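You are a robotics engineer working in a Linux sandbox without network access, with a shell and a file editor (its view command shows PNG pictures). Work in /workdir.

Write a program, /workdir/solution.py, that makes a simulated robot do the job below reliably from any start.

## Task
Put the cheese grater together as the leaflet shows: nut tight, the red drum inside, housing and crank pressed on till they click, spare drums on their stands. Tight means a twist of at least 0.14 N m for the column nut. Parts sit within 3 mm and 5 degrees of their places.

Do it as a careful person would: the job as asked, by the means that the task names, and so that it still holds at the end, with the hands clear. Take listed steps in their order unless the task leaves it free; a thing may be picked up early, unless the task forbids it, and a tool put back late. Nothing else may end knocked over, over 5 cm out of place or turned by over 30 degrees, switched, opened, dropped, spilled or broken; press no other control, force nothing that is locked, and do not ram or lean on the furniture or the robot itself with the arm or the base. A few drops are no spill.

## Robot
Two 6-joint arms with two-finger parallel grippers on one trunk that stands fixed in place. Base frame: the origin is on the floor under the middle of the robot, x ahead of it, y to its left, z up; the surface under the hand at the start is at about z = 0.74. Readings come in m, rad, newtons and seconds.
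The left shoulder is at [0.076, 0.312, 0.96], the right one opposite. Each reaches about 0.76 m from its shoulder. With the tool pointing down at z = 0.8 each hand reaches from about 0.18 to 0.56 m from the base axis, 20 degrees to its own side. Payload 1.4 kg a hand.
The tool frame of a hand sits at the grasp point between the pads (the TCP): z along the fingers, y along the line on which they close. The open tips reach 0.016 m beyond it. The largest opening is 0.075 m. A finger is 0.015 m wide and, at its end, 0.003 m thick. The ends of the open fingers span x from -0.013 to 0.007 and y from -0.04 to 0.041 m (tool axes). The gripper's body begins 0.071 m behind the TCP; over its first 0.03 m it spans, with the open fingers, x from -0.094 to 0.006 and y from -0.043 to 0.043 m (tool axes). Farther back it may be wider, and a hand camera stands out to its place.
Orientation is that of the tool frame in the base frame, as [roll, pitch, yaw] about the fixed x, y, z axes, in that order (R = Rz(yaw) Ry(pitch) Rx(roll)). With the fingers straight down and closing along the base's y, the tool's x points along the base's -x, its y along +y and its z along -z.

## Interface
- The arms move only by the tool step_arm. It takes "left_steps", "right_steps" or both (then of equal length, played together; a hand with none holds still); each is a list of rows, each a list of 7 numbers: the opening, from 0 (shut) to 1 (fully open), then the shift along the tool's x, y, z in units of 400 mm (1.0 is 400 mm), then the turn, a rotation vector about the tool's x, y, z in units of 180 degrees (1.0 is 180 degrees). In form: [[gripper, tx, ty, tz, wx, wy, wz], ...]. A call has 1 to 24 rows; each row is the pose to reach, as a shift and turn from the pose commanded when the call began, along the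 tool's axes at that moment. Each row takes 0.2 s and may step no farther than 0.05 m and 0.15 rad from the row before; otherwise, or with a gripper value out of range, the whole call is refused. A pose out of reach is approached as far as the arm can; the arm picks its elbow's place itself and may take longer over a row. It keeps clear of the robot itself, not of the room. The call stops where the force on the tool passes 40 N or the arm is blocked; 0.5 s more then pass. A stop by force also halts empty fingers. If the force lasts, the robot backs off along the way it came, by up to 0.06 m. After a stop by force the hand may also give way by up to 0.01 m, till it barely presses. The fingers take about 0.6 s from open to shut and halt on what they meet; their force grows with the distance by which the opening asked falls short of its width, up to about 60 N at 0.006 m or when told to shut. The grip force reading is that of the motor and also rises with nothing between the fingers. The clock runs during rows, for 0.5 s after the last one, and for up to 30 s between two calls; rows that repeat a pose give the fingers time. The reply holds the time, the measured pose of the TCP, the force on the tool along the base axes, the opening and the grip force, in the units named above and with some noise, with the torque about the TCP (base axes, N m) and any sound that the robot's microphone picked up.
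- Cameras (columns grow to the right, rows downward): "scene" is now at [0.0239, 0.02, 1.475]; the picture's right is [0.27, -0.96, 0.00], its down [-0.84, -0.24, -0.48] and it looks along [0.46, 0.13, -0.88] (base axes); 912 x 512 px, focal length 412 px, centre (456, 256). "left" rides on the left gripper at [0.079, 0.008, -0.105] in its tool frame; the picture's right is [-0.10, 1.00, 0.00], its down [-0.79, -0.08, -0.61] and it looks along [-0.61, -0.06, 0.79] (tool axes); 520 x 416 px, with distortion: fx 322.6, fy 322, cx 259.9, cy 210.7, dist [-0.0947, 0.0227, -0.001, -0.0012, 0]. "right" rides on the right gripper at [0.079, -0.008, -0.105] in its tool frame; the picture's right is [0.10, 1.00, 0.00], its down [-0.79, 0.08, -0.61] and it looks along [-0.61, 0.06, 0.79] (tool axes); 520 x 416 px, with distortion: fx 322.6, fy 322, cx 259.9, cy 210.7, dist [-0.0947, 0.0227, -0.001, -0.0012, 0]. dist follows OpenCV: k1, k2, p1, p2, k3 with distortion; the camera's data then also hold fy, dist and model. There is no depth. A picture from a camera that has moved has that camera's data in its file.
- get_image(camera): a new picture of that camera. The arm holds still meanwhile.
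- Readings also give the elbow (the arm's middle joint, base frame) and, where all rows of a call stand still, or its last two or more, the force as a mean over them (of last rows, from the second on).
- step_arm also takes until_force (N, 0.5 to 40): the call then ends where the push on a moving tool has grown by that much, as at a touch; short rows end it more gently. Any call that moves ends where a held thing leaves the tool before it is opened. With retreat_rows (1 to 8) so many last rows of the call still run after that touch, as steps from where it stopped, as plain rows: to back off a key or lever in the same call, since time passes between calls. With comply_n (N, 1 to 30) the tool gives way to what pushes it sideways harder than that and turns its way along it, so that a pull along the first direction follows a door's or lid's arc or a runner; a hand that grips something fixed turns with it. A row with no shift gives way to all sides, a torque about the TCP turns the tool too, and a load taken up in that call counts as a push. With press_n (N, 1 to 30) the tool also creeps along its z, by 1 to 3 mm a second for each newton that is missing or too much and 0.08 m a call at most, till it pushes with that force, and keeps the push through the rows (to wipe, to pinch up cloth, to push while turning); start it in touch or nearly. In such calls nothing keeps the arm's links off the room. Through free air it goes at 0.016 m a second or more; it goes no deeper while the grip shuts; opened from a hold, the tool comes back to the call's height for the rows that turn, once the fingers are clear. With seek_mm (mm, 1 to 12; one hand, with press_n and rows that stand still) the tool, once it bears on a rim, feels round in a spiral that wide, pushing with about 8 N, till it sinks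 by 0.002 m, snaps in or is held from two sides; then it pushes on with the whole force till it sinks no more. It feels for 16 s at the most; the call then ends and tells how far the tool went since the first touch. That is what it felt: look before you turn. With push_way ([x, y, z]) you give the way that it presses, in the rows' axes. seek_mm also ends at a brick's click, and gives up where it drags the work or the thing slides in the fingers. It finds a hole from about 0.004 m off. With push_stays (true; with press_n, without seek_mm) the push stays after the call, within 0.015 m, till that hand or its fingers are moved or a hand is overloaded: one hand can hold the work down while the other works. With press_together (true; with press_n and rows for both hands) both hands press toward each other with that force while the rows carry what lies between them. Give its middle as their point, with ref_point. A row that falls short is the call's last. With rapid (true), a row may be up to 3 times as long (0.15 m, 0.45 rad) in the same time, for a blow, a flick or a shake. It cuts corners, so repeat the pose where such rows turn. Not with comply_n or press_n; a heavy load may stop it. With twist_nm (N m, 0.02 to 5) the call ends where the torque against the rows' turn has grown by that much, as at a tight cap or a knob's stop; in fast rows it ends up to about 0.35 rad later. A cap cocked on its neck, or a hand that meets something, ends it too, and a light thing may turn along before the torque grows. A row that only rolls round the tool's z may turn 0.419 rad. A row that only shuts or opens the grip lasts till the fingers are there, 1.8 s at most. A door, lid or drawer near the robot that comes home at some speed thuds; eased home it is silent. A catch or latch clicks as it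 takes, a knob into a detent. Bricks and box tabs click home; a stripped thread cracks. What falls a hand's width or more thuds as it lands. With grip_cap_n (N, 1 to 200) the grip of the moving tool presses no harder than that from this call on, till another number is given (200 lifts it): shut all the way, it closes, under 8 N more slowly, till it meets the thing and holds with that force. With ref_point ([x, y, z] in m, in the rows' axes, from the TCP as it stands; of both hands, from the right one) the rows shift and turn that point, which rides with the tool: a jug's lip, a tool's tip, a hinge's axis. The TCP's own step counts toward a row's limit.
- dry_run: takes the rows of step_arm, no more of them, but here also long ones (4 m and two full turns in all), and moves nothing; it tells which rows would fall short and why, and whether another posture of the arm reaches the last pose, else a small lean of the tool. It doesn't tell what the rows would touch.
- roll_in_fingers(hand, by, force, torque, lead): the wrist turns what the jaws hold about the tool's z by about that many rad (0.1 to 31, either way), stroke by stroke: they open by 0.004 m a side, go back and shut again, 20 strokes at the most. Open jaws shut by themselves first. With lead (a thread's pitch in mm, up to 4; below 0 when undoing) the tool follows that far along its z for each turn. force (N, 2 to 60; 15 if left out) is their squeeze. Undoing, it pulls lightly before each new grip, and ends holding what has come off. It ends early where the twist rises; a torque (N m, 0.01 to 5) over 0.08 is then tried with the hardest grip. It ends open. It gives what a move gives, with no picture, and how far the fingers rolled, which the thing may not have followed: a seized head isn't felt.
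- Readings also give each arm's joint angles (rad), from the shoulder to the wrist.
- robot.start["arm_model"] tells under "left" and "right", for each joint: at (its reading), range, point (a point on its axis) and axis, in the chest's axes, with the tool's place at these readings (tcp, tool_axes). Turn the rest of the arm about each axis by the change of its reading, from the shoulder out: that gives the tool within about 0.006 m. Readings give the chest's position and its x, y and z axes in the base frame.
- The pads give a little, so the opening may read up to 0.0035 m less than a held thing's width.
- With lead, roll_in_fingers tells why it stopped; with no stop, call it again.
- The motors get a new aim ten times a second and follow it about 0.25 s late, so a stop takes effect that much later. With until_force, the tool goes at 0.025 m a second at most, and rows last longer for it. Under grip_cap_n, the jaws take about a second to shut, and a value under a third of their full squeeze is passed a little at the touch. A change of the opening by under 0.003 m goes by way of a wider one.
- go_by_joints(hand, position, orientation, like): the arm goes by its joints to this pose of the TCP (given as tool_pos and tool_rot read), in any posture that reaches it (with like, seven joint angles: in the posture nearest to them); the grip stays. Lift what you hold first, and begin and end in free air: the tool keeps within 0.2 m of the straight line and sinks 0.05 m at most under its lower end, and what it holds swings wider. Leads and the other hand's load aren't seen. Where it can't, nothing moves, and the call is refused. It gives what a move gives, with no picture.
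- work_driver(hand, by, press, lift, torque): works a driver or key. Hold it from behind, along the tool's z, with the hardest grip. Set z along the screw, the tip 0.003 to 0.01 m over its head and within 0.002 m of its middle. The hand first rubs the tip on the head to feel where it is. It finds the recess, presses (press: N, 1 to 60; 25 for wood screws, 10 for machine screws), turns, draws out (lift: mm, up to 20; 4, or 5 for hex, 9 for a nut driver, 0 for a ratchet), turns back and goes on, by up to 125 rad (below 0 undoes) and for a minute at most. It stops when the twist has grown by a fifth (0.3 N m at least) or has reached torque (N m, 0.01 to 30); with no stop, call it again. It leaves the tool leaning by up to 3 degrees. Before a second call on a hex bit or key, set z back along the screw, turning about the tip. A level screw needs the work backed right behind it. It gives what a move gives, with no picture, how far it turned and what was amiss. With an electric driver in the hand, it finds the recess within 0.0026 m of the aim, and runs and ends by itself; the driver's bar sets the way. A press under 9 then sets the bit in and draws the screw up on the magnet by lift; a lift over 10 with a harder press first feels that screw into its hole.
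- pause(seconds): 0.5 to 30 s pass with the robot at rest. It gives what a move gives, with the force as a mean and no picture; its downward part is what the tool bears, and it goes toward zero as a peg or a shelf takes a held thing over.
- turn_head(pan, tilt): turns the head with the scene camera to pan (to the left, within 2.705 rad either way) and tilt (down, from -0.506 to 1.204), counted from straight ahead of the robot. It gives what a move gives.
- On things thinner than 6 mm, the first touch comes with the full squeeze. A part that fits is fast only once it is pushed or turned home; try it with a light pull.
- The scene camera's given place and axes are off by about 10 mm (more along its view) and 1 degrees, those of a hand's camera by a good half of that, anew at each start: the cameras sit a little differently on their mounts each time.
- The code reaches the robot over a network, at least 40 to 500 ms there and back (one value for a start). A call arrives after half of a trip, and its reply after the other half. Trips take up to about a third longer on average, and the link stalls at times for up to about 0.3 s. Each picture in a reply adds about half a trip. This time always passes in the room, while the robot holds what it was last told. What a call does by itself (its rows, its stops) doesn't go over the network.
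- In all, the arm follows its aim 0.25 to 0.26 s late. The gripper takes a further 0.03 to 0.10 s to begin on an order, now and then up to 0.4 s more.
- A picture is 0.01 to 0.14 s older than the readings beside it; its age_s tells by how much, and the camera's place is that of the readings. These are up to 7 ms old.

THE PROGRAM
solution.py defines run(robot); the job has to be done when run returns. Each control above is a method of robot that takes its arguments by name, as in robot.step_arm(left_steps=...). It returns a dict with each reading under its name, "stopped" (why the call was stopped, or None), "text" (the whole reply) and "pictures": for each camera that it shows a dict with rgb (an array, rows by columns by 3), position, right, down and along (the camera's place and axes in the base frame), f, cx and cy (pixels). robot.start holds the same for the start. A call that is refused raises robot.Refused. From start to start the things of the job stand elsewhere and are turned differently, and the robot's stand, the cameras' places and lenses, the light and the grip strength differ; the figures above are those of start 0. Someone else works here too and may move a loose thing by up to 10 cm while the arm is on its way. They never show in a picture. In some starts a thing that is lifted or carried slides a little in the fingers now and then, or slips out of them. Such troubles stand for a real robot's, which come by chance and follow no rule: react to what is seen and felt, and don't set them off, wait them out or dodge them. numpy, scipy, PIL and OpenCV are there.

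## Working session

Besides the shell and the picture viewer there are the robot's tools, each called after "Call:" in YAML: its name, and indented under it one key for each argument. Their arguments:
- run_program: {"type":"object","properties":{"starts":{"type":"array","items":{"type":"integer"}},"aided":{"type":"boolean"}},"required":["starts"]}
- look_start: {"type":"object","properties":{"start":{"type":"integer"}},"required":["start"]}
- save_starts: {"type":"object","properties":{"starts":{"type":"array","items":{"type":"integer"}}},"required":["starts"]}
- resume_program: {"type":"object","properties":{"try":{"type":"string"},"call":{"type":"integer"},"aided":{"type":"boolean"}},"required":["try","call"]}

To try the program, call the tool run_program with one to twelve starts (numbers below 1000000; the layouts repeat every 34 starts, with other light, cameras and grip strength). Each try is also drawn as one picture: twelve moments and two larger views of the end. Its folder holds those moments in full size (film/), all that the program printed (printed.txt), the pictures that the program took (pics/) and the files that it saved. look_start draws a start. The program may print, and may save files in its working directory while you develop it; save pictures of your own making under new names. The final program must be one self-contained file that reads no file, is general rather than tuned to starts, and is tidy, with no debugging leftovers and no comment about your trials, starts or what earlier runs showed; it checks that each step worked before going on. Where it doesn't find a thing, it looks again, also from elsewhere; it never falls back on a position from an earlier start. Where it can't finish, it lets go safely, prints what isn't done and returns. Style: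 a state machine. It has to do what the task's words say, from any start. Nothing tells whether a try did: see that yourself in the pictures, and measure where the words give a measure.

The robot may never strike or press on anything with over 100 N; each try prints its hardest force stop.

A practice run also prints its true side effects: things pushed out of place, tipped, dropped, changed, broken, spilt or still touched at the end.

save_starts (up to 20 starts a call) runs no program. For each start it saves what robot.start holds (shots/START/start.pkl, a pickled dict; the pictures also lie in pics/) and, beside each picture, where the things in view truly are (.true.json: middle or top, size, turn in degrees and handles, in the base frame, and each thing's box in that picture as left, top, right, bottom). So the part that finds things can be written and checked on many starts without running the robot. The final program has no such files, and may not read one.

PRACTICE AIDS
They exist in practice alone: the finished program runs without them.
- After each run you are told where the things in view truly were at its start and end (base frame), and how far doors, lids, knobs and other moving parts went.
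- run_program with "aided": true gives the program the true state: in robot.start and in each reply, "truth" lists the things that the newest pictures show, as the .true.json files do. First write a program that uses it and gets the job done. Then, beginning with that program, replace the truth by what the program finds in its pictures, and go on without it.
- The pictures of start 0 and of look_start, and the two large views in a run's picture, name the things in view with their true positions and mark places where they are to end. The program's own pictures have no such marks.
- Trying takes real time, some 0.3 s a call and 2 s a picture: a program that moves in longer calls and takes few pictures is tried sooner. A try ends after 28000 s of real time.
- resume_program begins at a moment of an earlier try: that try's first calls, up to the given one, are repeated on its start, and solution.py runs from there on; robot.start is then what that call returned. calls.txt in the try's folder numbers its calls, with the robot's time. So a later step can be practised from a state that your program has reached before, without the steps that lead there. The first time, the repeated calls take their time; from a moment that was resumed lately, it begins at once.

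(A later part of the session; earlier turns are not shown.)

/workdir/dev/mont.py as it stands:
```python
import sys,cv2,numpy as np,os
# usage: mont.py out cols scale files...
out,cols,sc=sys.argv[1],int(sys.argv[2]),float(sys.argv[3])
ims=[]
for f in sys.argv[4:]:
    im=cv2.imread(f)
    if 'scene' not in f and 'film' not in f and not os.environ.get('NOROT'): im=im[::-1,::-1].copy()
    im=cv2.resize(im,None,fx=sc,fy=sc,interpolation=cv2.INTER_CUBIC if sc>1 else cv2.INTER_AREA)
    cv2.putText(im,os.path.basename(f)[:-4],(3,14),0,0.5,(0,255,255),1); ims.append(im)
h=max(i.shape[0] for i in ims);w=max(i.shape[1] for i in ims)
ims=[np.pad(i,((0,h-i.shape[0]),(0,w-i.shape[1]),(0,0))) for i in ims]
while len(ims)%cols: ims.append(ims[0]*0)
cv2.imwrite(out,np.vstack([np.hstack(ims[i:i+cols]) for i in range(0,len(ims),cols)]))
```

View /workdir/runs/044_start343/film.png

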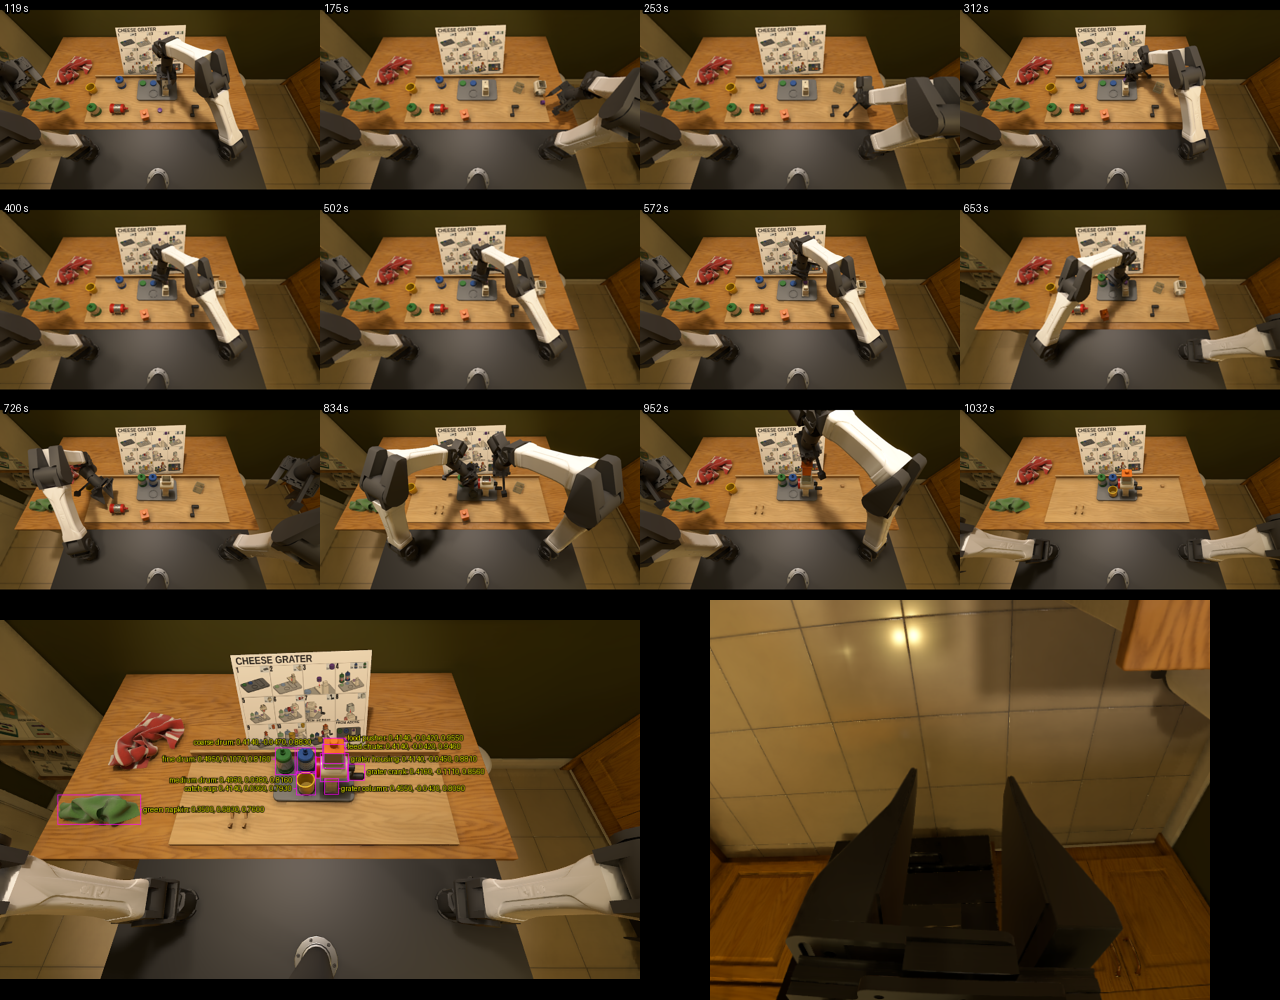

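Call:
run_program:
  starts: [350,351,352,353,354,355,356,357,358,359]

```text
start 350: the program ran to its end; ended at 818 s after 337 calls; force stops 0; side effects: none; picture: runs/045_start350/film.png
truly, at the start (base frame, m): grater column middle [0.426, -0.202, 0.795], turned 104.0 degrees; coarse drum middle [0.307, 0.232, 0.784], turned 71.0 degrees; fine drum middle [0.408, 0.254, 0.802], turned 11.0 degrees; medium drum middle [0.507, 0.294, 0.802], turned -49.0 degrees; feed chute middle [0.234, -0.093, 0.779], turned 25.0 degrees; food pusher middle [0.294, 0.345, 0.793], turned 144.0 degrees; catch cup middle [0.394, 0.426, 0.778], turned -132.0 degrees; column nut middle [0.339, 0.052, 0.761], turned 161.0 degrees; grater housing middle [0.469, -0.362, 0.801], turned 23.0 degrees; grater crank middle [0.299, -0.216, 0.763], turned 0.0 degrees; grater board middle [0.397, 0.012, 0.759], turned -90.0 degrees; grater base middle [0.452, 0.012, 0.768], turned -90.0 degrees; grater leaflet middle [0.686, 0.046, 0.873], turned -93.0 degrees
truly, at the end (base frame, m): grater column middle [0.456, -0.043, 0.809], turned -90.0 degrees; coarse drum middle [0.415, -0.047, 0.883], turned 179.0 degrees; fine drum middle [0.496, 0.107, 0.816], turned 178.0 degrees; medium drum middle [0.495, 0.037, 0.816], turned -77.0 degrees; feed chute middle [0.416, -0.042, 0.946], turned -91.0 degrees; food pusher middle [0.416, -0.042, 0.955], turned 89.0 degrees; catch cup middle [0.415, 0.036, 0.792], turned -165.0 degrees; column nut middle [0.497, -0.043, 0.781], turned 139.0 degrees; grater housing middle [0.415, -0.045, 0.881], turned -91.0 degrees; grater crank middle [0.418, -0.111, 0.857], turned -5.0 degrees; green napkin middle [0.35,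 0.683, 0.76], its own corners [[0.371, 0.668, 0.74], [0.333, 0.562, 0.741], [0.396, 0.643, 0.751], [0.332, 0.827, 0.741]], 18% lying open
The grater is assembled.

start 351: the program ran to its end; ended at 905 s after 397 calls; force stops 0; side effects: none; picture: runs/045_start351/film.png
truly, at the start (base frame, m): grater column middle [0.371, -0.162, 0.795], turned 87.0 degrees; coarse drum middle [0.407, 0.182, 0.784], turned 130.0 degrees; fine drum middle [0.421, -0.006, 0.802], turned 175.0 degrees; medium drum middle [0.412, 0.429, 0.795], turned 121.0 degrees; feed chute middle [0.429, -0.446, 0.779], turned -18.0 degrees; food pusher middle [0.376, 0.279, 0.793], turned 58.0 degrees; catch cup middle [0.615, 0.36, 0.778], turned -61.0 degrees; column nut middle [0.342, -0.094, 0.761], turned 64.0 degrees; grater housing middle [0.57, -0.411, 0.801], turned 165.0 degrees; grater crank middle [0.399, -0.266, 0.763], turned 0.0 degrees; green napkin middle [0.45, 0.633, 0.76], its own corners [[0.471, 0.618, 0.74], [0.433, 0.512, 0.741], [0.496, 0.593, 0.751], [0.432, 0.776, 0.741]], 18% lying open; grater board middle [0.497, -0.038, 0.759], turned -90.0 degrees; grater base middle [0.552, -0.038, 0.768], turned -90.0 degrees
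truly, at the end (base frame, m): grater column middle [0.556, -0.093, 0.809], turned -90.0 degrees; coarse drum middle [0.515, -0.098, 0.883], turned 180.0 degrees; fine drum middle [0.596, 0.057, 0.816], turned 152.0 degrees; medium drum middle [0.596, -0.012, 0.816], turned 94.0 degrees; feed chute middle [0.515, -0.094, 0.946], turned 90.0 degrees; food pusher middle [0.515, -0.093, 0.955], turned 89.0 degrees; catch cup middle [0.516, -0.013, 0.792], turned -110.0 degrees; column nut middle [0.598, -0.093, 0.781], turned -47.0 degrees; grater housing middle [0.515, -0.096, 0.881], turned -90.0 degrees; grater crank middle [0.518, -0.162, 0.856], turned -3.0 degrees
The grater is assembled.

start 352: the program ran to its end; ended at 942 s after 377 calls; force stops 0; side effects: none; picture: runs/045_start352/film.png
truly, at the start (base frame, m): grater column middle [0.485, -0.335, 0.795], turned -108.0 degrees; coarse drum middle [0.357, 0.282, 0.784], turned 77.0 degrees; fine drum middle [0.287, 0.1, 0.802], turned -25.0 degrees; medium drum middle [0.571, 0.435, 0.802], turned 80.0 degrees; feed chute middle [0.36, -0.332, 0.779], turned -172.0 degrees; food pusher middle [0.465, 0.271, 0.793], turned -164.0 degrees; catch cup middle [0.347, 0.188, 0.778], turned 178.0 degrees; column nut middle [0.481, -0.11, 0.761], turned -68.0 degrees; grater housing middle [0.487, -0.195, 0.801], turned -91.0 degrees; grater crank middle [0.349, -0.166, 0.763], turned 0.0 degrees; grater board middle [0.447, 0.062, 0.759], turned -90.0 degrees; grater base middle [0.502, 0.062, 0.768], turned -90.0 degrees
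truly, at the end (base frame, m): grater column middle [0.508, 0.008, 0.809], turned -90.0 degrees; coarse drum middle [0.467, 0.004, 0.883], turned 179.0 degrees; fine drum middle [0.545, 0.159, 0.816], turned -175.0 degrees; medium drum middle [0.546, 0.088, 0.816], turned -1.0 degrees; feed chute middle [0.467, 0.008, 0.946], turned -90.0 degrees; food pusher middle [0.467, 0.008, 0.955], turned -90.0 degrees; catch cup middle [0.466, 0.087, 0.792], turned 52.0 degrees; column nut middle [0.549, 0.008, 0.781], turned -165.0 degrees; grater housing middle [0.467, 0.005, 0.881], turned -90.0 degrees; grater crank middle [0.47, -0.06, 0.857], turned -4.0 degrees
The grater is assembled.

start 353: the program ran to its end; ended at 987 s after 499 calls; force stops 0; side effects: none; picture: runs/045_start353/film.png
truly, at the start (base frame, m): grater column middle [0.357, -0.107, 0.795], turned 118.0 degrees; coarse drum middle [0.407, 0.232, 0.784], turned 0.0 degrees; fine drum middle [0.53, 0.191, 0.802], turned 102.0 degrees; medium drum middle [0.618, 0.363, 0.802], turned 26.0 degrees; feed chute middle [0.502, -0.363, 0.779], turned 103.0 degrees; food pusher middle [0.373, 0.511, 0.764], turned 94.0 degrees; catch cup middle [0.385, 0.338, 0.778], turned 45.0 degrees; column nut middle [0.411, 0.029, 0.761], turned -55.0 degrees; grater housing middle [0.392, -0.376, 0.801], turned -34.0 degrees; grater crank middle [0.399, -0.216, 0.763], turned 0.0 degrees; grater board middle [0.497, 0.012, 0.759], turned -90.0 degrees; grater base middle [0.552, 0.012, 0.768], turned -90.0 degrees; green napkin middle [0.45, 0.683, 0.76], its own corners [[0.471, 0.668, 0.74], [0.433, 0.562, 0.741], [0.496, 0.643, 0.751], [0.432, 0.826, 0.741]], 18% lying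 open
truly, at the end (base frame, m): grater column middle [0.557, -0.042, 0.809], turned -90.0 degrees; coarse drum middle [0.516, -0.047, 0.883], turned 180.0 degrees; fine drum middle [0.597, 0.108, 0.816], turned 33.0 degrees; medium drum middle [0.596, 0.039, 0.816], turned 82.0 degrees; feed chute middle [0.516, -0.042, 0.946], turned 89.0 degrees; food pusher middle [0.517, -0.042, 0.955], turned -90.0 degrees; catch cup middle [0.516, 0.037, 0.792], turned -91.0 degrees; column nut middle [0.599, -0.043, 0.781], turned 39.0 degrees; grater housing middle [0.516, -0.045, 0.881], turned -90.0 degrees; grater crank middle [0.513, -0.111, 0.856], turned -178.0 degrees
The grater is assembled.

start 354: the program ran to its end; ended at 704 s after 317 calls; force stops 0; side effects: none; picture: runs/045_start354/film.png
truly, at the start (base frame, m): grater column middle [0.278, -0.059, 0.795], turned -168.0 degrees; coarse drum middle [0.307, 0.232, 0.784], turned 97.0 degrees; fine drum middle [0.291, 0.552, 0.767], turned -14.0 degrees; medium drum middle [0.245, 0.13, 0.802], turned 97.0 degrees; feed chute middle [0.276, -0.417, 0.779], turned -99.0 degrees; food pusher middle [0.474, 0.404, 0.793], turned 31.0 degrees; catch cup middle [0.419, 0.223, 0.778], turned -105.0 degrees; column nut middle [0.333, -0.337, 0.761], turned -62.0 degrees; grater housing middle [0.431, -0.327, 0.801], turned 144.0 degrees; grater crank middle [0.299, -0.216, 0.763], turned 0.0 degrees; grater board middle [0.397, 0.012, 0.759], turned -90.0 degrees; grater base middle [0.452, 0.012, 0.768], turned -90.0 degrees; green napkin middle [0.35, 0.683, 0.76], its own corners [[0.371, 0.668, 0.74], [0.333, 0.562, 0.741], [0.396, 0.643, 0.751], [0.332, 0.827, 0.741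]], 18% lying open; red striped towel middle [0.605, 0.632, 0.759], its own corners [[0.58, 0.719, 0.753], [0.514, 0.599, 0.741], [0.592, 0.523, 0.742], [0.778, 0.671, 0.742]], 31% lying open
truly, at the end (base frame, m): grater column middle [0.455, -0.044, 0.809], turned -91.0 degrees; coarse drum middle [0.413, -0.047, 0.883], turned 179.0 degrees; fine drum middle [0.495, 0.108, 0.816], turned -124.0 degrees; medium drum middle [0.495, 0.037, 0.816], turned 103.0 degrees; feed chute middle [0.414, -0.043, 0.946], turned 89.0 degrees; food pusher middle [0.414, -0.043, 0.955], turned 89.0 degrees; catch cup middle [0.414, 0.037, 0.792], turned 129.0 degrees; column nut middle [0.495, -0.044, 0.781], turned 104.0 degrees; grater housing middle [0.414, -0.046, 0.881], turned -91.0 degrees; grater crank middle [0.406, -0.111, 0.857], turned -179.0 degrees; green napkin middle [0.348, 0.682, 0.759], its own corners [[0.371, 0.668, 0.74], [0.327, 0.564, 0.741], [0.396, 0.641, 0.749], [0.332, 0.827, 0.741]], 18% lying open
The grater is assembled.

start 355: the program ran to its end; ended at 881 s after 416 calls; force stops 0; side effects: none; picture: runs/045_start355/film.png
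truly, at the start (base frame, m): grater column middle [0.285, -0.008, 0.795], turned -135.0 degrees; coarse drum middle [0.307, 0.232, 0.784], turned 145.0 degrees; fine drum middle [0.452, 0.194, 0.802], turned -15.0 degrees; medium drum middle [0.379, 0.549, 0.767], turned -177.0 degrees; feed chute middle [0.3, -0.445, 0.774], turned -120.0 degrees; food pusher middle [0.295, 0.106, 0.793], turned 27.0 degrees; catch cup middle [0.473, 0.399, 0.778], turned 85.0 degrees; column nut middle [0.459, -0.378, 0.761], turned -23.0 degrees; grater housing middle [0.305, -0.134, 0.801], turned 87.0 degrees; grater crank middle [0.299, -0.216, 0.763], turned 0.0 degrees; grater board middle [0.397, 0.012, 0.759], turned -90.0 degrees; grater base middle [0.452, 0.012, 0.768], turned -90.0 degrees; green napkin middle [0.35, 0.684, 0.76], its own corners [[0.371, 0.669, 0.74], [0.335, 0.564, 0.741], [0.397, 0.643, 0.751], [0.332, 0.827, 0.741]], 18% lying open; red striped towel middle [0.605, 0.632, 0.759], its own corners [[0.58, 0.719, 0.753], [0.514, 0.599, 0.741], [0.592, 0.523, 0.742], [0.778, 0.671, 0.742]], 31% lying open
truly, at the end (base frame, m): grater column middle [0.456, -0.043, 0.809], turned -91.0 degrees; coarse drum middle [0.414, -0.048, 0.883], turned 179.0 degrees; fine drum middle [0.496, 0.108, 0.816], turned -176.0 degrees; medium drum middle [0.495, 0.038, 0.816], turned -99.0 degrees; feed chute middle [0.415, -0.043, 0.946], turned 90.0 degrees; food pusher middle [0.415, -0.043, 0.955], turned 90.0 degrees; catch cup middle [0.414, 0.036, 0.792], turned 45.0 degrees; column nut middle [0.496, -0.044, 0.781], turned 111.0 degrees; grater housing middle [0.415, -0.046, 0.881], turned -90.0 degrees; grater crank middle [0.416, -0.112, 0.856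], turned -5.0 degrees; green napkin middle [0.368, 0.68, 0.755], its own corners [[0.391, 0.668, 0.741], [0.355, 0.545, 0.741], [0.428, 0.651, 0.748], [0.317, 0.818, 0.741]], 20% lying open
Trouble: stopped in row 8 (left hand): the held thing left the tool; the commanded pose is now the measured one.
The grater is assembled.

start 356: the program ran to its end; ended at 743 s after 354 calls; force stops 0; side effects: none; picture: runs/045_start356/film.png
truly, at the start (base frame, m): grater column middle [0.372, -0.185, 0.795], turned -124.0 degrees; coarse drum middle [0.257, 0.282, 0.784], turned 81.0 degrees; fine drum middle [0.447, 0.462, 0.802], turned 173.0 degrees; medium drum middle [0.262, 0.154, 0.802], turned 19.0 degrees; feed chute middle [0.258, -0.358, 0.779], turned 130.0 degrees; food pusher middle [0.24, 0.527, 0.781], turned 126.0 degrees; catch cup middle [0.454, 0.315, 0.778], turned -162.0 degrees; column nut middle [0.208, -0.263, 0.761], turned -51.0 degrees; grater housing middle [0.253, -0.073, 0.801], turned 28.0 degrees; grater crank middle [0.249, -0.166, 0.763], turned 0.0 degrees; grater board middle [0.347, 0.062, 0.759], turned -90.0 degrees; grater base middle [0.402, 0.062, 0.768], turned -90.0 degrees; grater leaflet middle [0.673, 0.016, 0.873], turned -100.0 degrees
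truly, at the end (base frame, m): grater column middle [0.407, 0.006, 0.809], turned -90.0 degrees; coarse drum middle [0.367, 0.002, 0.883], turned 179.0 degrees; fine drum middle [0.446, 0.157, 0.816], turned 130.0 degrees; medium drum middle [0.447, 0.087, 0.816], turned -23.0 degrees; feed chute middle [0.366, 0.007, 0.946], turned 89.0 degrees; food pusher middle [0.366, 0.007, 0.955], turned 90.0 degrees; catch cup middle [0.366, 0.085, 0.792], turned 100.0 degrees; column nut middle [0.448, 0.006, 0.781], turned 2.0 degrees; grater housing middle [0.366, 0.003, 0.881], turned -90.0 degrees; grater crank middle [0.369, -0.062, 0.856], turned -3.0 degrees; green napkin middle [0.3, 0.733, 0.76], its own corners [[0.321, 0.718, 0.74], [0.283, 0.612, 0.741], [0.346, 0.693, 0.751], [0.282, 0.877, 0.741]], 18% lying open
The grater is assembled.

start 357: the program ran to its end; ended at 746 s after 329 calls; force stops 0; side effects: none; picture: runs/045_start357/film.png
truly, at the start (base frame, m): grater column middle [0.439, -0.267, 0.795], turned 179.0 degrees; coarse drum middle [0.357, 0.232, 0.784], turned 7.0 degrees; fine drum middle [0.454, 0.223, 0.802], turned 126.0 degrees; medium drum middle [0.547, 0.349, 0.802], turned 59.0 degrees; feed chute middle [0.476, -0.388, 0.779], turned 155.0 degrees; food pusher middle [0.301, 0.369, 0.793], turned -54.0 degrees; catch cup middle [0.353, 0.465, 0.772], turned 148.0 degrees; column nut middle [0.321, 0.121, 0.761], turned -179.0 degrees; grater housing middle [0.534, -0.229, 0.801], turned -151.0 degrees; grater crank middle [0.349, -0.216, 0.763], turned 0.0 degrees; grater board middle [0.447, 0.012, 0.759], turned -90.0 degrees; grater base middle [0.502, 0.012, 0.768], turned -90.0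 degrees; green napkin middle [0.4, 0.683, 0.76], its own corners [[0.421, 0.668, 0.74], [0.383, 0.562, 0.741], [0.446, 0.643, 0.751], [0.382, 0.827, 0.741]], 18% lying open
truly, at the end (base frame, m): grater column middle [0.506, -0.043, 0.809], turned -91.0 degrees; coarse drum middle [0.465, -0.048, 0.883], turned 179.0 degrees; fine drum middle [0.546, 0.107, 0.816], turned 117.0 degrees; medium drum middle [0.545, 0.037, 0.816], turned 48.0 degrees; feed chute middle [0.465, -0.043, 0.946], turned 89.0 degrees; food pusher middle [0.465, -0.042, 0.955], turned -91.0 degrees; catch cup middle [0.465, 0.036, 0.792], turned -28.0 degrees; column nut middle [0.547, -0.044, 0.781], turned -116.0 degrees; grater housing middle [0.465, -0.046, 0.881], turned -91.0 degrees; grater crank middle [0.46, -0.112, 0.857], turned -178.0 degrees
The grater is assembled.

start 358: the program ran to its end; ended at 871 s after 363 calls; force stops 0; side effects: none; picture: runs/045_start358/film.png
truly, at the start (base frame, m): grater column middle [0.389, -0.05, 0.795], turned -47.0 degrees; coarse drum middle [0.407, 0.182, 0.784], turned 66.0 degrees; fine drum middle [0.604, 0.143, 0.802], turned -161.0 degrees; medium drum middle [0.575, 0.282, 0.802], turned 158.0 degrees; feed chute middle [0.388, -0.454, 0.779], turned -45.0 degrees; food pusher middle [0.334, 0.074, 0.793], turned 23.0 degrees; catch cup middle [0.497, 0.419, 0.766], turned 172.0 degrees; column nut middle [0.313, 0.151, 0.749], turned -100.0 degrees; grater housing middle [0.508, -0.387, 0.801], turned 12.0 degrees; grater crank middle [0.399, -0.266, 0.763], turned 0.0 degrees; grater board middle [0.497, -0.038, 0.759], turned -90.0 degrees; green napkin middle [0.45, 0.633, 0.76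], its own corners [[0.471, 0.618, 0.74], [0.433, 0.512, 0.741], [0.496, 0.593, 0.751], [0.432, 0.776, 0.741]], 18% lying open; grater base middle [0.552, -0.038, 0.768], turned -90.0 degrees
truly, at the end (base frame, m): grater column middle [0.555, -0.093, 0.809], turned -91.0 degrees; coarse drum middle [0.514, -0.096, 0.883], turned 178.0 degrees; fine drum middle [0.596, 0.058, 0.816], turned 136.0 degrees; medium drum middle [0.595, -0.013, 0.816], turned 89.0 degrees; feed chute middle [0.514, -0.092, 0.946], turned -92.0 degrees; food pusher middle [0.515, -0.092, 0.955], turned -92.0 degrees; catch cup middle [0.514, -0.013, 0.792], turned 91.0 degrees; column nut middle [0.596, -0.094, 0.781], turned 159.0 degrees; grater housing middle [0.514, -0.095, 0.881], turned -92.0 degrees; grater crank middle [0.516, -0.161, 0.857], turned -4.0 degrees
The grater is assembled.

start 359: the program ran to its end; ended at 882 s after 386 calls; force stops 0; side effects: none; picture: runs/045_start359/film.png
truly, at the start (base frame, m): grater column middle [0.411, -0.501, 0.795], turned 154.0 degrees; coarse drum middle [0.307, 0.132, 0.784], turned 0.0 degrees; fine drum middle [0.487, 0.112, 0.802], turned -90.0 degrees; medium drum middle [0.515, 0.252, 0.802], turned -114.0 degrees; feed chute middle [0.254, -0.486, 0.779], turned 113.0 degrees; food pusher middle [0.387, 0.155, 0.793], turned 160.0 degrees; catch cup middle [0.419, 0.297, 0.778], turned 93.0 degrees; column nut middle [0.272, -0.057, 0.761], turned 119.0 degrees; grater housing middle [0.597, -0.298, 0.777], turned -30.0 degrees; grater crank middle [0.299, -0.316, 0.763], turned 0.0 degrees; grater board middle [0.397, -0.088, 0.759], turned -90.0 degrees; green napkin middle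 [0.349, 0.583, 0.76], its own corners [[0.371, 0.568, 0.74], [0.333, 0.462, 0.741], [0.396, 0.543, 0.751], [0.332, 0.727, 0.741]], 18% lying open; grater base middle [0.452, -0.088, 0.768], turned -90.0 degrees; red striped towel middle [0.605, 0.532, 0.759], its own corners [[0.58, 0.619, 0.753], [0.514, 0.499, 0.741], [0.592, 0.423, 0.742], [0.778, 0.571, 0.742]], 31% lying open
truly, at the end (base frame, m): grater column middle [0.469, -0.135, 0.809], turned -86.0 degrees; coarse drum middle [0.429, -0.142, 0.884], turned -176.0 degrees; fine drum middle [0.496, 0.02, 0.816], turned -58.0 degrees; medium drum middle [0.502, -0.05, 0.816], turned -140.0 degrees; feed chute middle [0.429, -0.138, 0.946], turned 94.0 degrees; food pusher middle [0.428, -0.138, 0.955], turned 94.0 degrees; catch cup middle [0.423, -0.058, 0.792], turned 95.0 degrees; column nut middle [0.51, -0.132, 0.781], turned 61.0 degrees; grater housing middle [0.429, -0.141, 0.881], turned -86.0 degrees; grater crank middle [0.439, -0.206, 0.857], turned 3.0 degrees; green napkin middle [0.349, 0.583, 0.76], its own corners [[0.371, 0.568, 0.74], [0.333, 0.462, 0.741], [0.396, 0.543, 0.751], [0.332, 0.727, 0.741]], 18% lying open
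Trouble: the column is not where it was.
Trouble: the fingers do not find the nut on its stud.
Trouble: the nut is not home.
The grater is assembled.
```

View /workdir/runs/045_start359/film.png

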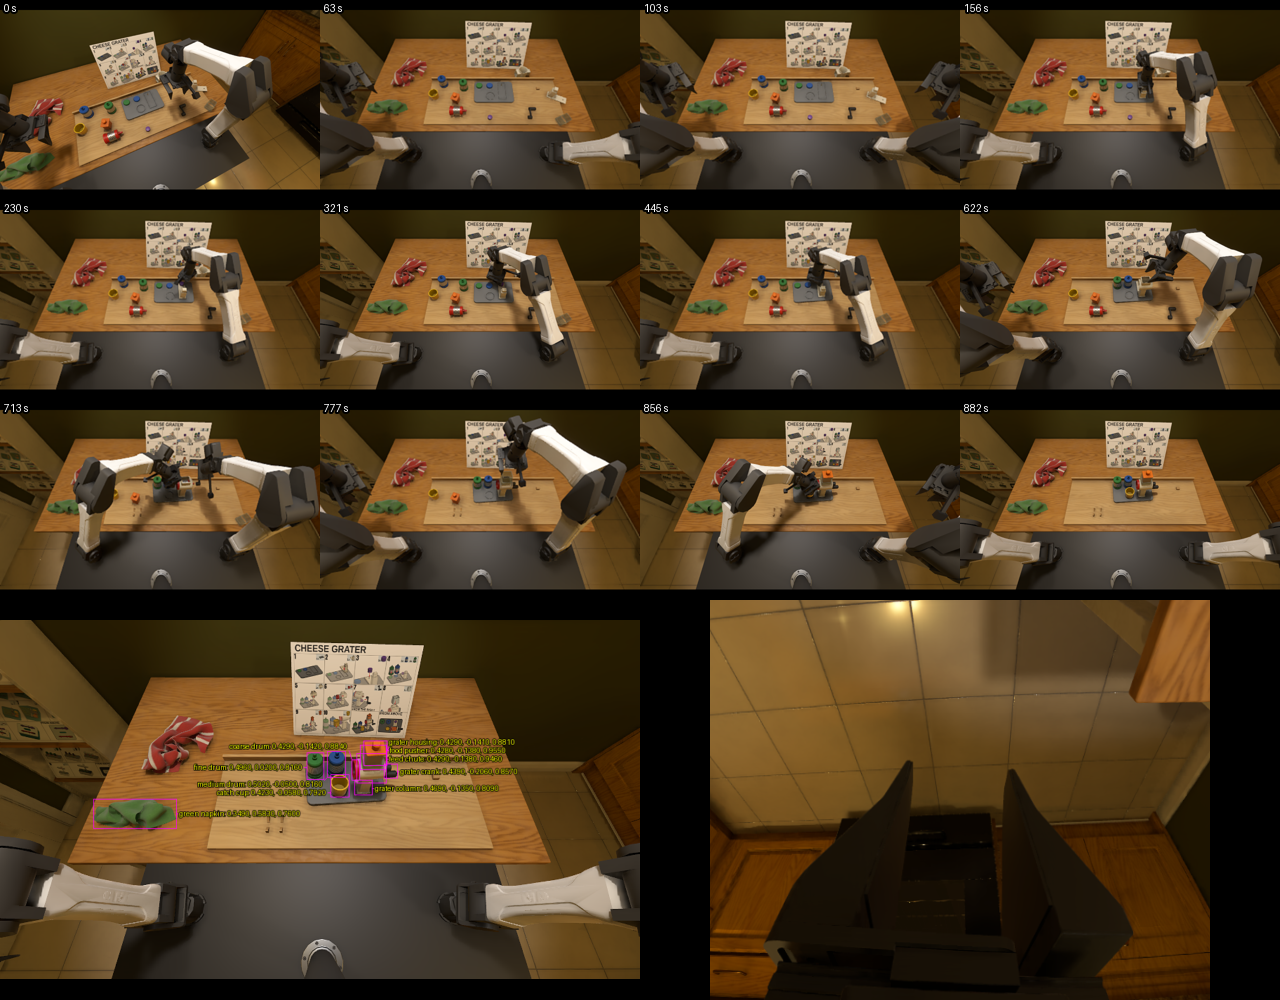

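View /workdir/runs/045_start355/film.png

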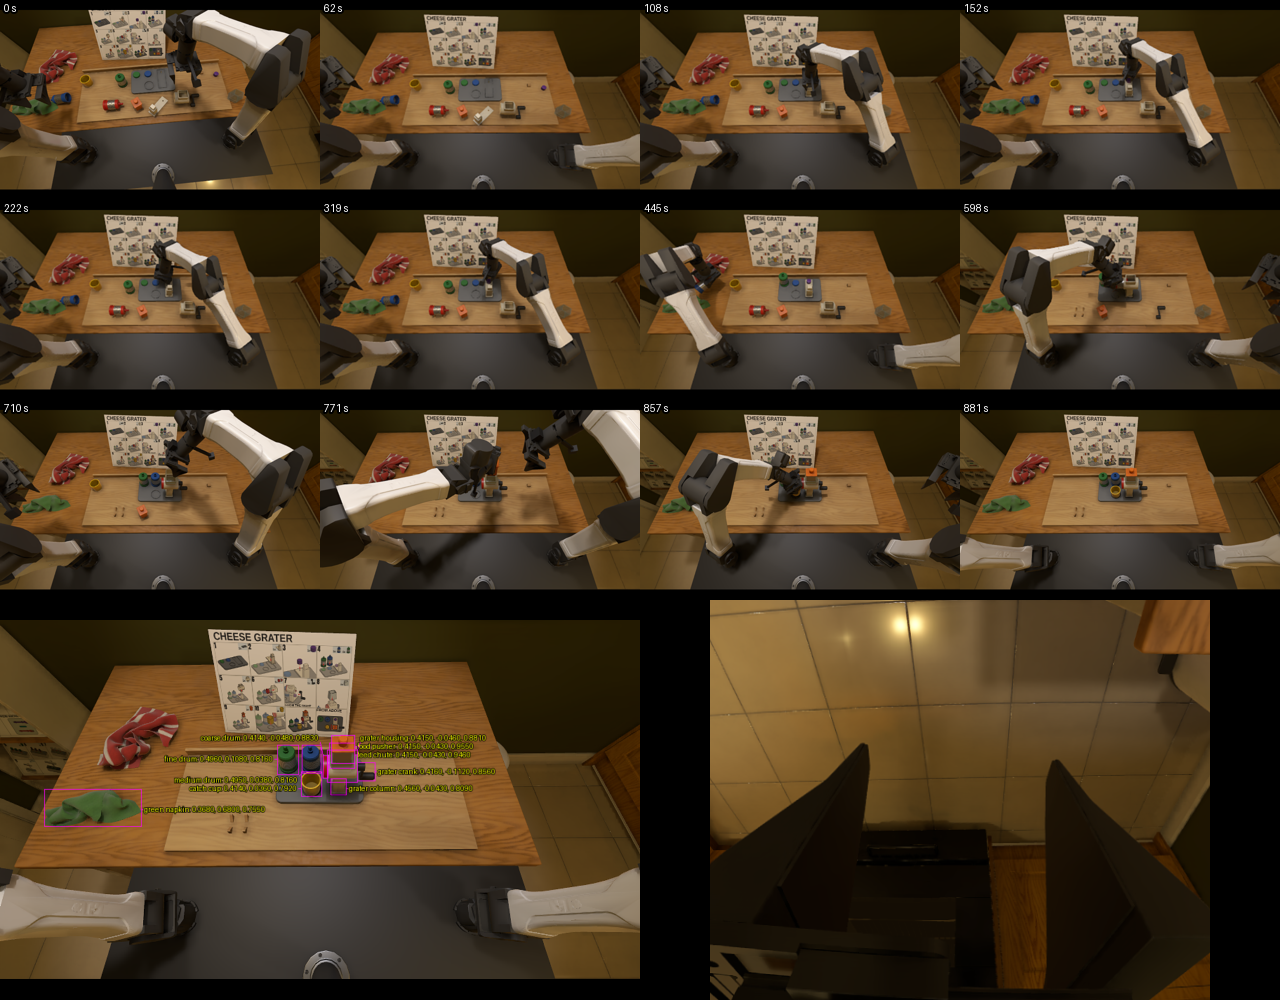

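```bash
cd /workdir; ls runs/045_start359; ls runs/045_start359/pics | grep png | tr '\n' ' '; cat runs/045_start359/printed.txt; cat src/l_skill.py
```

```text
calls.txt
film
film.png
pics
printed.txt
solution.py
000_left.png 000_right.png 000_scene.png 006_scene.png 010_left.png 012_left.png 015_left.png 018_left.png 022_right.png 023_scene.png 025_right.png 026_scene.png 028_right.png 030_scene.png 032_right.png 033_scene.png 034_scene.png 036_right.png 039_right.png 044_scene.png 046_right.png 049_right.png 052_right.png 057_right.png 060_right.png 061_scene.png 064_right.png 070_right.png 071_scene.png 073_right.png 076_right.png 081_right.png 084_right.png 087_right.png 093_right.png 104_right.png 105_scene.png 114_right.png 115_scene.png 123_right.png 124_scene.png 132_right.png 133_scene.png 141_right.png 147_right.png 149_right.png 151_right.png 153_right.png 166_right.png 175_right.png 187_right.png 188_scene.png 191_left.png 193_left.png 200_left.png 202_left.png 205_left.png 209_left.png 210_scene.png 212_left.png 214_left.png 220_left.png 222_left.png 227_left.png 231_left.png 232_scene.png 235_right.png 238_right.png 245_right.png 247_right.png 253_right.png 255_right.png 261_right.png 264_right.png 268_right.png 276_right.png 277_scene.png 280_left.png 282_left.png 286_left.png 288_left.png 290_left.png 301_left.png 306_left.png 308_left.png 309_scene.png 312_right.png 314_right.png 316_right.png 318_right.png 323_right.png 325_right.png 327_left.png 334_right.png 344_right.png 345_scene.png 346_scene.png 349_right.png 351_right.png 357_right.png 359_right.png 363_right.png 367_right.png 369_scene.png 372_left.png 375_right.png 379_right.png 381_right.png 383_right.png 393_right.png 394_scene.png 397_left.png 399_left.png 405_left.png 407_left.png 408_scene.png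 411_left.png 412_scene.png 417_left.png 420_scene.png Trouble: the column is not where it was.
Trouble: the fingers do not find the nut on its stud.
Trouble: the nut is not home.
The grater is assembled.


# ----------------------------------------------------------------------------
# Handling the parts
# ----------------------------------------------------------------------------

class Fitter:
    """Picks parts up, carries them and fits them."""

    def __init__(self, world, planner, driver, eyes):
        self.world, self.planner, self.driver, self.eyes = world, planner, driver, eyes

    def approach(self, part, transfer):
        """Brings the open hand before its grasp. True if the part still lies there."""
        arm, T = transfer.arm, part.T @ transfer.grasp
        self.driver.travel(arm, arm.tool.joints_for(shifted(T, 0.05 * way_out(T))), opening_for(transfer.width))
        part.loosen(spread(1, 1), pose(part.middle))
        seen = self.world.track(self.eyes.look(arm.camera), part, [SHOVE], pose(part.middle))
        moved = gap(T, part.T @ transfer.grasp)
        return seen and norm(moved[:3]) < 8 * MM and norm(moved[3:]) < 8 * DEG

    def grasp(self, part, transfer):
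        arm, T = transfer.arm, part.T @ transfer.grasp
        self.driver.settle(arm, T, 2 * MM)
        self.driver.grip(arm, 0.0)
        if not max(transfer.width - 6.5 * MM, 0.4 * transfer.width) < arm.width < transfer.width + 3.5 * MM:
            raise Mishap(f"the fingers closed to {arm.width / MM:.0f} mm on the {part.name}")
        self.take_in_hand(arm, part, transfer.grasp)

    def lift(self, arm):
        self.driver.glide(arm, line(arm.tool.T, shifted(arm.tool.T, 0.04 * EZ), 12 * MM))
        self.see_load(arm)

    def take_in_hand(self, arm, part, grasp):
        """Lets a part ride on the hand, centred and squared by the pads."""
        arm.load, arm.load_width = part, arm.width
        part.ride_on(arm.tool)
        part.loosen(spread(np.array([1, 3, 1]), np.array([2, 1.5, 3])), arm.tool.T)
        J = carry(-part.local[:3, 3]) @ self.world.belief.rows(part.slot)
        H = np.linalg.inv(spread(np.array([20, 0.4, 20]), np.array([0.6, 20, 1.5])))
        self.world.belief.learn(J, H, H @ gap(part.local @ grasp, np.eye(4)))

    def follow_load(self, arm):
        """Checks that a part is still in the hand, and looks how it sits there. False if it does not show."""
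        if not arm.holding:
            raise Mishap(f"the {arm.load.name} slipped out of the fingers")
        return self.world.track_load(self.eyes.look(arm.camera), arm) is not False

    def see_load(self, arm):
        if not self.follow_load(arm):
            raise Mishap(f"the {arm.load.name} is not seen in the hand")

    def let_go(self, arm):
        """Opens the fingers and draws the hand back."""
        if arm.load is not None:
            arm.load.ride_on(None)
            arm.load.loosen(spread(1.5, 1.5), pose(arm.load.middle))
            arm.load = None
        if arm.opening == 0:
            self.driver.grip(arm, float(opening_for(arm.width)))
        self.back_off(arm)

    def back_off(self, arm):
        poses = line(arm.tool.T, shifted(arm.tool.T, 0.045 * way_out(arm.tool.T)), 12 * MM)
        self.driver.glide(arm, poses[:max(1, np.cumprod(arm.solve(np.array(poses))[1] > 0).sum())])

    def set_down(self, arm, station=None):
        """Puts a part down on the board, at a station if it can be left there, or else wherever it can."""
        part, planner = arm.load, self.planner
        T = planner.placing(arm, [station]) if station else None
        for any_way_up in (False, True):
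            T = planner.placing(arm, planner.stopovers(part, any_way_up)) if T is None else T
        if T is None:
            raise Mishap(f"there is no place to put the {part.name} down")
        self.driver.travel(arm, arm.tool.joints_for(shifted(T, 0.03 * EZ) @ inv(part.local)))
        self.follow_load(arm)
        with suppress(Blocked):
            self.driver.settle(arm, shifted(T, 4 * MM * EZ) @ inv(part.local), 2 * MM)
            self.driver.glide(arm, line(arm.tool.T, shifted(T, -2 * MM * EZ) @ inv(part.local), 3 * MM))
        self.let_go(arm)


class Prop:
    """A hand whose fingertips bear on the rim of the drum in the housing."""

    OPENING, LIGHT = 48 * MM, 1.5

    def __init__(self, fitter, arm):
        self.fitter, self.driver, self.world, self.arm = fitter, fitter.driver, fitter.world, arm
        self.drum = self.world.parts["red drum"]
        self.bearing = fitter.planner.bearing(arm, self.drum)
        if self.bearing is None:
            raise Mishap(f"the {arm.hand} hand has no room behind the drum")

    def hand_at(self, away):
        return self.drum.T @ shifted(self.bearing, -away * EZ)

    def bring(self):
        self.driver.travel(self.arm, self.arm.tool.joints_for(self.hand_at(20 * MM)), self.OPENING)
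        self.world.track(self.fitter.eyes.look(self.arm.camera), self.drum)
        self.driver.settle(self.arm, self.hand_at(6 * MM), 2 * MM, 5 * MM)

    def aims(self, forces):
        """Commands that push the drum towards its seat with each of some forces in turn."""
        seated = self.hand_at(-self.world.short(self.drum))
        return self.driver.aims(self.arm, [seated] * len(forces), np.outer(forces, self.drum.T[:3, 2]))

    def push(self, force):
        self.driver.play({self.arm: list(np.linspace(self.arm.aim, self.aims([force])[0], 8)[1:])})

    def leave(self):
        self.driver.glide(self.arm, line(self.arm.tool.T, self.hand_at(25 * MM), 8 * MM))


class Joint:
    """A part in a hand on its way into its seat."""

    MOST_DABS = 18

    def __init__(self, fitter, arm, goal):
        self.fitter, self.driver, self.world, self.arm, self.part = fitter, fitter.driver, fitter.world, arm, arm.load
        self.step, self.support = KIT[self.part.name], self.world.support(self.part)
        self.way, self.goal = self.world.way(self.part), inv(self.support.T) @ goal

    def hand_at(self, height, aside=0.0):
        """The pose of the hand that has the part so far short of its seat."""
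        return shifted(self.support.T @ self.goal, aside - height * self.way) @ inv(self.part.local)

    def height(self):
        """How far the part is short of its seat."""
        return gap(self.part.T, self.support.T @ self.goal)[:3] @ self.way

    def aside(self, misses):
        """A place on a spiral across the way in."""
        return (misses > 2) * (0.9 + 0.1 * misses) * MM * frame_z(self.way) @ rot(EZ * 2.4 * misses) @ EX

    def near(self):
        return norm(gap(self.part.T, self.support.T @ self.goal)[:3]) < self.step.stroke + self.step.hover

    def entered(self):
        """Whether the part is so far in that it stays there by itself."""
        deep = self.height() < 0.4 * self.step.stroke + self.step.short
        return self.driver.latched or (deep and self.world.engaged(self.part))

    def withdraw(self):
        self.driver.relax(self.arm)
        way = (self.height() - self.step.stroke - self.step.hover) * self.way
        self.driver.glide(self.arm, line(self.arm.tool.T, shifted(self.arm.tool.T, way), 5 * MM))

    def bring(self):
        """Carries the part to the start of its way in. False if it has turned in the fingers meanwhile."""
        T = self.hand_at(self.step.stroke + self.step.hover)
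        self.driver.travel(self.arm, self.arm.tool.joints_for(T))
        self.fitter.see_load(self.arm)
        return norm(gap(T, self.hand_at(0))[3:]) < 4 * DEG

    def watch(self):
        """Learns anew where the hand is: from its own camera, the head's, and the other hand's on another side."""
        world, eyes = self.world, self.fitter.eyes
        self.arm.tool.distrust(0.13)
        self.fitter.see_load(self.arm)
        world.track(eyes.look(world.head), self.part, least=FAIR)
        point = (self.support.T @ self.goal)[:3, 3] - self.step.stroke * self.way
        own = unit(np.cross(point - self.arm.camera.T[:3, 3], self.way))
        fingers = self.arm.tool.T[:3, 2]
        view = eyes.look_at(world.other(self.arm), point, 0.2,
                            lambda sight: 5 * np.abs(np.abs(sight @ own) - 0.8) + 2 * sight @ fingers,
                            [self.support, self.part])
        if view is not None:
            world.track(view, self.part, least=FAIR)

    def advance(self, height, aside=0.0):
        start = self.height()
        heights = np.r_[np.linspace(start, height, 2 + int(abs(height - start) / (3 * MM))), height]
        self.driver.glide(self.arm, [self.hand_at(h, aside) for h in heights])
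        self.world.base.loosen(0.1 * SLIDE, self.world.base.T)

    def insert(self):
        """Feeds the part in by short dabs; where it is held up, it is dabbed around that place."""
        step = self.step
        level, end, misses = min(step.stroke, self.height() + 3 * MM), step.short + step.catch + 2.2 * MM, 0
        while level > end:
            if misses > self.MOST_DABS:
                raise Mishap(f"the {self.part.name} does not go in")
            aside = self.aside(misses)
            if level == step.stroke:
                self.driver.settle(self.arm, self.hand_at(level + 4 * MM, aside), step=5 * MM)
            elif misses:
                self.advance(level + 4 * MM, aside)
            if misses % 6 == 2:
                self.watch()
            elif misses % 2 == 0 and (misses or level == step.stroke):
                self.fitter.see_load(self.arm)
            self.advance(max(level - 12 * MM, step.short - 4 * MM), aside)
            height = self.height()
            level, misses = (height, 0) if height < max(level - 5 * MM, end) else (level, misses + 1)
            if misses and height < step.slide:
                return

    def aims(self, forces, rolls=0.0):
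        """Commands that push the part along its way with each of some forces, and roll it about that way."""
        T, axle = self.hand_at(self.height()), (self.support.T @ self.goal)[:3, 3]
        poses = [turned(T, roll * self.way, axle) for roll in np.broadcast_to(rolls, len(forces))]
        return {self.arm: self.driver.aims(self.arm, poses, np.outer(forces, self.way))}

    def push(self, forces, rolls=0.0):
        self.driver.play(self.aims(np.array(forces, float), rolls))

    def press(self):
        """Presses the part on, harder and harder, till it clicks; if it stays silent, a light pull tries it."""
        for force in range(6, 25, 4):
            self.push([force - 3, force - 1, force])
            if self.driver.latched:
                break
        self.push([force / 2, 0])
        if not self.driver.latched:
            self.push([-1.5, -3, -3])
            self.driver.latched = self.height() < 4 * MM
        self.driver.relax(self.arm)
        if not self.driver.latched:
            raise Mishap(f"the {self.part.name} does not click")

    def rub(self):
        """Moves the part round in small circles under a light push, so that it settles into a shallow seat."""
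        radii = self.step.rub * np.r_[0.5, np.ones(9), np.linspace(0.8, 0, 5)]
        circle = [radius * frame_z(self.way) @ rot(EZ * 0.8 * k) @ EX for k, radius in enumerate(radii)]
        self.driver.glide(self.arm, [self.hand_at(1.5 * MM, aside) for aside in circle], 2.0 * self.way)
        self.world.base.loosen(SLIDE, self.world.base.T)

    def fit(self):
        self.insert()
        if self.step.rub:
            self.rub()
        if self.step.catch:
            self.press()
        self.fitter.let_go(self.arm)


class CrankJoint(Joint):
    """The crank on its way onto the shaft, while the other hand keeps the drum from giving way."""

    MOST_DABS, ON = 12, 6.5 * MM

    def __init__(self, fitter, arm, goal):
        super().__init__(fitter, arm, goal)
        self.prop = None

    def aims(self, forces, rolls=0.0):
        return {**super().aims(forces, rolls), self.prop.arm: self.prop.aims(forces.clip(0) + Prop.LIGHT)}

    def leeway(self, most):
        """How far, up to some angle, the hand has room to roll the crank about the shaft."""
        arm, rolls = self.arm, np.linspace(0, most, 9)
        axle = (self.support.T @ self.goal)[:3, 3]
        T = np.array([turned(self.hand_at(5 * MM), roll * self.way, axle) for roll in rolls[1:]])
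        q, room = arm.solve(T)
        clear = Obstacles.around(self.world, arm).clearance(*arm.beads(T, q, arm.width))
        return rolls[np.cumprod((room > 0.02) & (clear > -2 * MM)).sum()]

    def worm_on(self, most):
        """Rocks the crank on the end of the shaft till the hexagons mate. True if they do."""
        roll = 0.0
        self.push([1, 2, 3, 3])
        for way in (1, -1):
            if self.height() > self.ON:
                last, roll = roll, self.leeway(way * most)
                rolls = np.linspace(last, roll, 2 + int(abs(roll - last) / (3 * DEG)))
                self.push(np.full(len(rolls), 3), rolls)
        if self.height() <= self.ON:
            self.goal = self.goal @ pose(R=rot(-EZ * roll))
        return self.height() <= self.ON

    def insert(self):
        for misses in range(self.MOST_DABS):
            if self.height() > self.ON:
                self.driver.settle(self.arm, self.hand_at(self.step.stroke + 5 * MM, self.aside(misses)), step=5 * MM)
                self.fitter.see_load(self.arm)
                self.advance(self.step.stroke - 3 * MM, self.aside(misses))
            if self.worm_on((12 + 18 * (misses % 2)) * DEG):
                return
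            self.push([1.5, 0])
        raise Mishap("the crank does not go on")

    def fit(self):
        self.prop = Prop(self.fitter, self.world.other(self.arm))
        self.prop.bring()
        self.prop.push(Prop.LIGHT)
        super().fit()
        self.prop.leave()


class Wrench:
    """A hand that turns the nut in strokes. Its squeeze is such that it slips once the nut is tight."""

    SQUEEZE, TIGHT, MOST_TURNS, PROUD = 34, 0.21, 10, 1.5 * MM

    def __init__(self, fitter, nut):
        self.fitter, self.driver, self.world, self.nut = fitter, fitter.driver, fitter.world, nut
        self.arm, self.poses = fitter.planner.stroke(nut)
        if self.arm is None:
            raise Mishap("no hand has room to turn the nut")

    def path(self):
        count = len(self.poses)
        return self.world.base.T @ self.poses[np.r_[0:count - 1:2, count - 1]]

    def stands_proud(self):
        """Looks whether the nut is still above its seat, as far as that can be seen from here."""
        world, nut = self.world, self.nut
        nut.put(world.base, shifted(world.seat(nut), 3 * MM * EZ), spread(np.array([0.3, 0.3, 4]), 0.3))
        seen = world.track(self.fitter.eyes.look(self.arm.camera), nut)
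        nut.ride_on(None)
        return seen and world.short(nut) > self.PROUD

    def stroke(self, rows=None):
        """Grips, turns, opens and turns back. Gives the torque at the end of the turn."""
        arm, driver, path = self.arm, self.driver, self.path()[:rows]
        try:
            driver.grip(arm, 0.0, self.SQUEEZE, path[1:], -1.0 * EZ)
            twist = arm.twist
        except Slip:
            twist = self.TIGHT
        if arm.width < 20 * MM:
            raise Mishap("the fingers do not find the nut on its stud")
        if twist >= self.TIGHT:
            driver.relax(arm)
        driver.grip(arm, NUT_OPENING, then=path[-2::-1])
        self.world.base.loosen(0.2 * SLIDE, self.world.base.T)
        driver.learn_drag(arm, arm.tool.joints_for(path[0]), 0.5)
        return twist

    def tighten(self):
        arm, driver, above = self.arm, self.driver, shifted(self.path(), 0.035 * way_out(self.path()))
        entry = arm.solve(above)[1].argmax()
        driver.rest(self.world.other(arm))
        driver.travel(arm, arm.tool.joints_for(above[entry]), NUT_OPENING)
        self.stands_proud()
        driver.settle(arm, self.path()[entry], 2 * MM)
        driver.glide(arm, self.path()[entry::-1])
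        per_turn = 2 * np.pi / norm(gap(self.poses[0], self.poses[-1])[3:])
        for count in range(1, int(self.MOST_TURNS * per_turn)):
            firm = self.stroke() >= self.TIGHT
            proud = (firm or count % min(int(per_turn), 8) == 0) and self.stands_proud()
            if firm and not proud and np.median([self.stroke(5) for _ in range(3)]) >= self.TIGHT:
                return
        raise Mishap("the nut does not get tight")
```

```bash
cd /workdir && P=runs/045_start359/pics; python3 dev/mont.py v/a.png 4 0.75 $P/084_right.png $P/087_right.png $P/093_right.png $P/104_right.png $P/114_right.png $P/123_right.png $P/132_right.png $P/141_right.png $P/147_right.png $P/153_right.png $P/166_right.png $P/175_right.png; sed -n 78,175p runs/045_start359/calls.txt | awk '{printf "%s:%s:%s ",$1,$2,$4}'
```

```text
78:201.9:get_image 79:203.8:step_arm 80:207.6:step_arm 81:212.2:step_arm 82:216.4:step_arm 83:221.0:step_arm 84:225.2:step_arm 85:230.0:step_arm 86:234.2:step_arm 87:234.5:get_image 88:235.1:get_image 89:240.5:step_arm 90:244.7:step_arm 91:249.5:step_arm 92:253.7:step_arm 93:258.3:step_arm 94:262.7:step_arm 95:262.9:get_image 96:263.6:get_image 97:269.2:step_arm 98:273.4:step_arm 99:278.4:step_arm 100:282.6:step_arm 101:287.3:step_arm 102:291.4:step_arm 103:291.8:get_image 104:292.4:get_image 105:298.1:step_arm 106:302.5:step_arm 107:307.1:step_arm 108:311.3:step_arm 109:316.0:step_arm 110:320.1:step_arm 111:320.3:get_image 112:321.0:get_image 113:326.6:step_arm 114:330.6:step_arm 115:335.2:step_arm 116:339.2:step_arm 117:344.1:step_arm 118:348.0:step_arm 119:348.3:get_image 120:353.3:step_arm 121:354.2:go_by_joints 122:355.7:step_arm 123:357.2:step_arm 124:357.5:get_image 125:361.1:step_arm 126:361.4:get_image 127:365.4:step_arm 128:365.7:get_image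 129:372.9:step_arm 130:373.1:get_image 131:374.9:step_arm 132:375.9:step_arm 133:376.8:step_arm 134:377.8:step_arm 135:382.4:step_arm 136:386.6:step_arm 137:391.4:step_arm 138:395.6:step_arm 139:400.2:step_arm 140:404.3:step_arm 141:404.6:get_image 142:409.6:step_arm 143:413.8:step_arm 144:418.3:step_arm 145:422.5:step_arm 146:427.3:step_arm 147:428.6:step_arm 148:432.8:step_arm 149:433.0:get_image 150:436.2:step_arm 151:437.6:step_arm 152:439.5:step_arm 153:442.1:step_arm 154:443.4:step_arm 155:445.2:step_arm 156:447.9:step_arm 157:449.5:step_arm 158:451.3:step_arm 159:452.8:step_arm 160:453.1:get_image 161:453.8:get_image 162:458.6:step_arm 163:464.1:step_arm 164:464.6:get_image 165:471.1:step_arm 166:471.4:get_image 167:473.5:step_arm 168:474.5:step_arm 169:475.6:step_arm 170:477.3:step_arm 171:478.8:step_arm 172:479.1:get_image 173:483.3:step_arm 174:483.5:get_image 175:485.7:step_arm 
```

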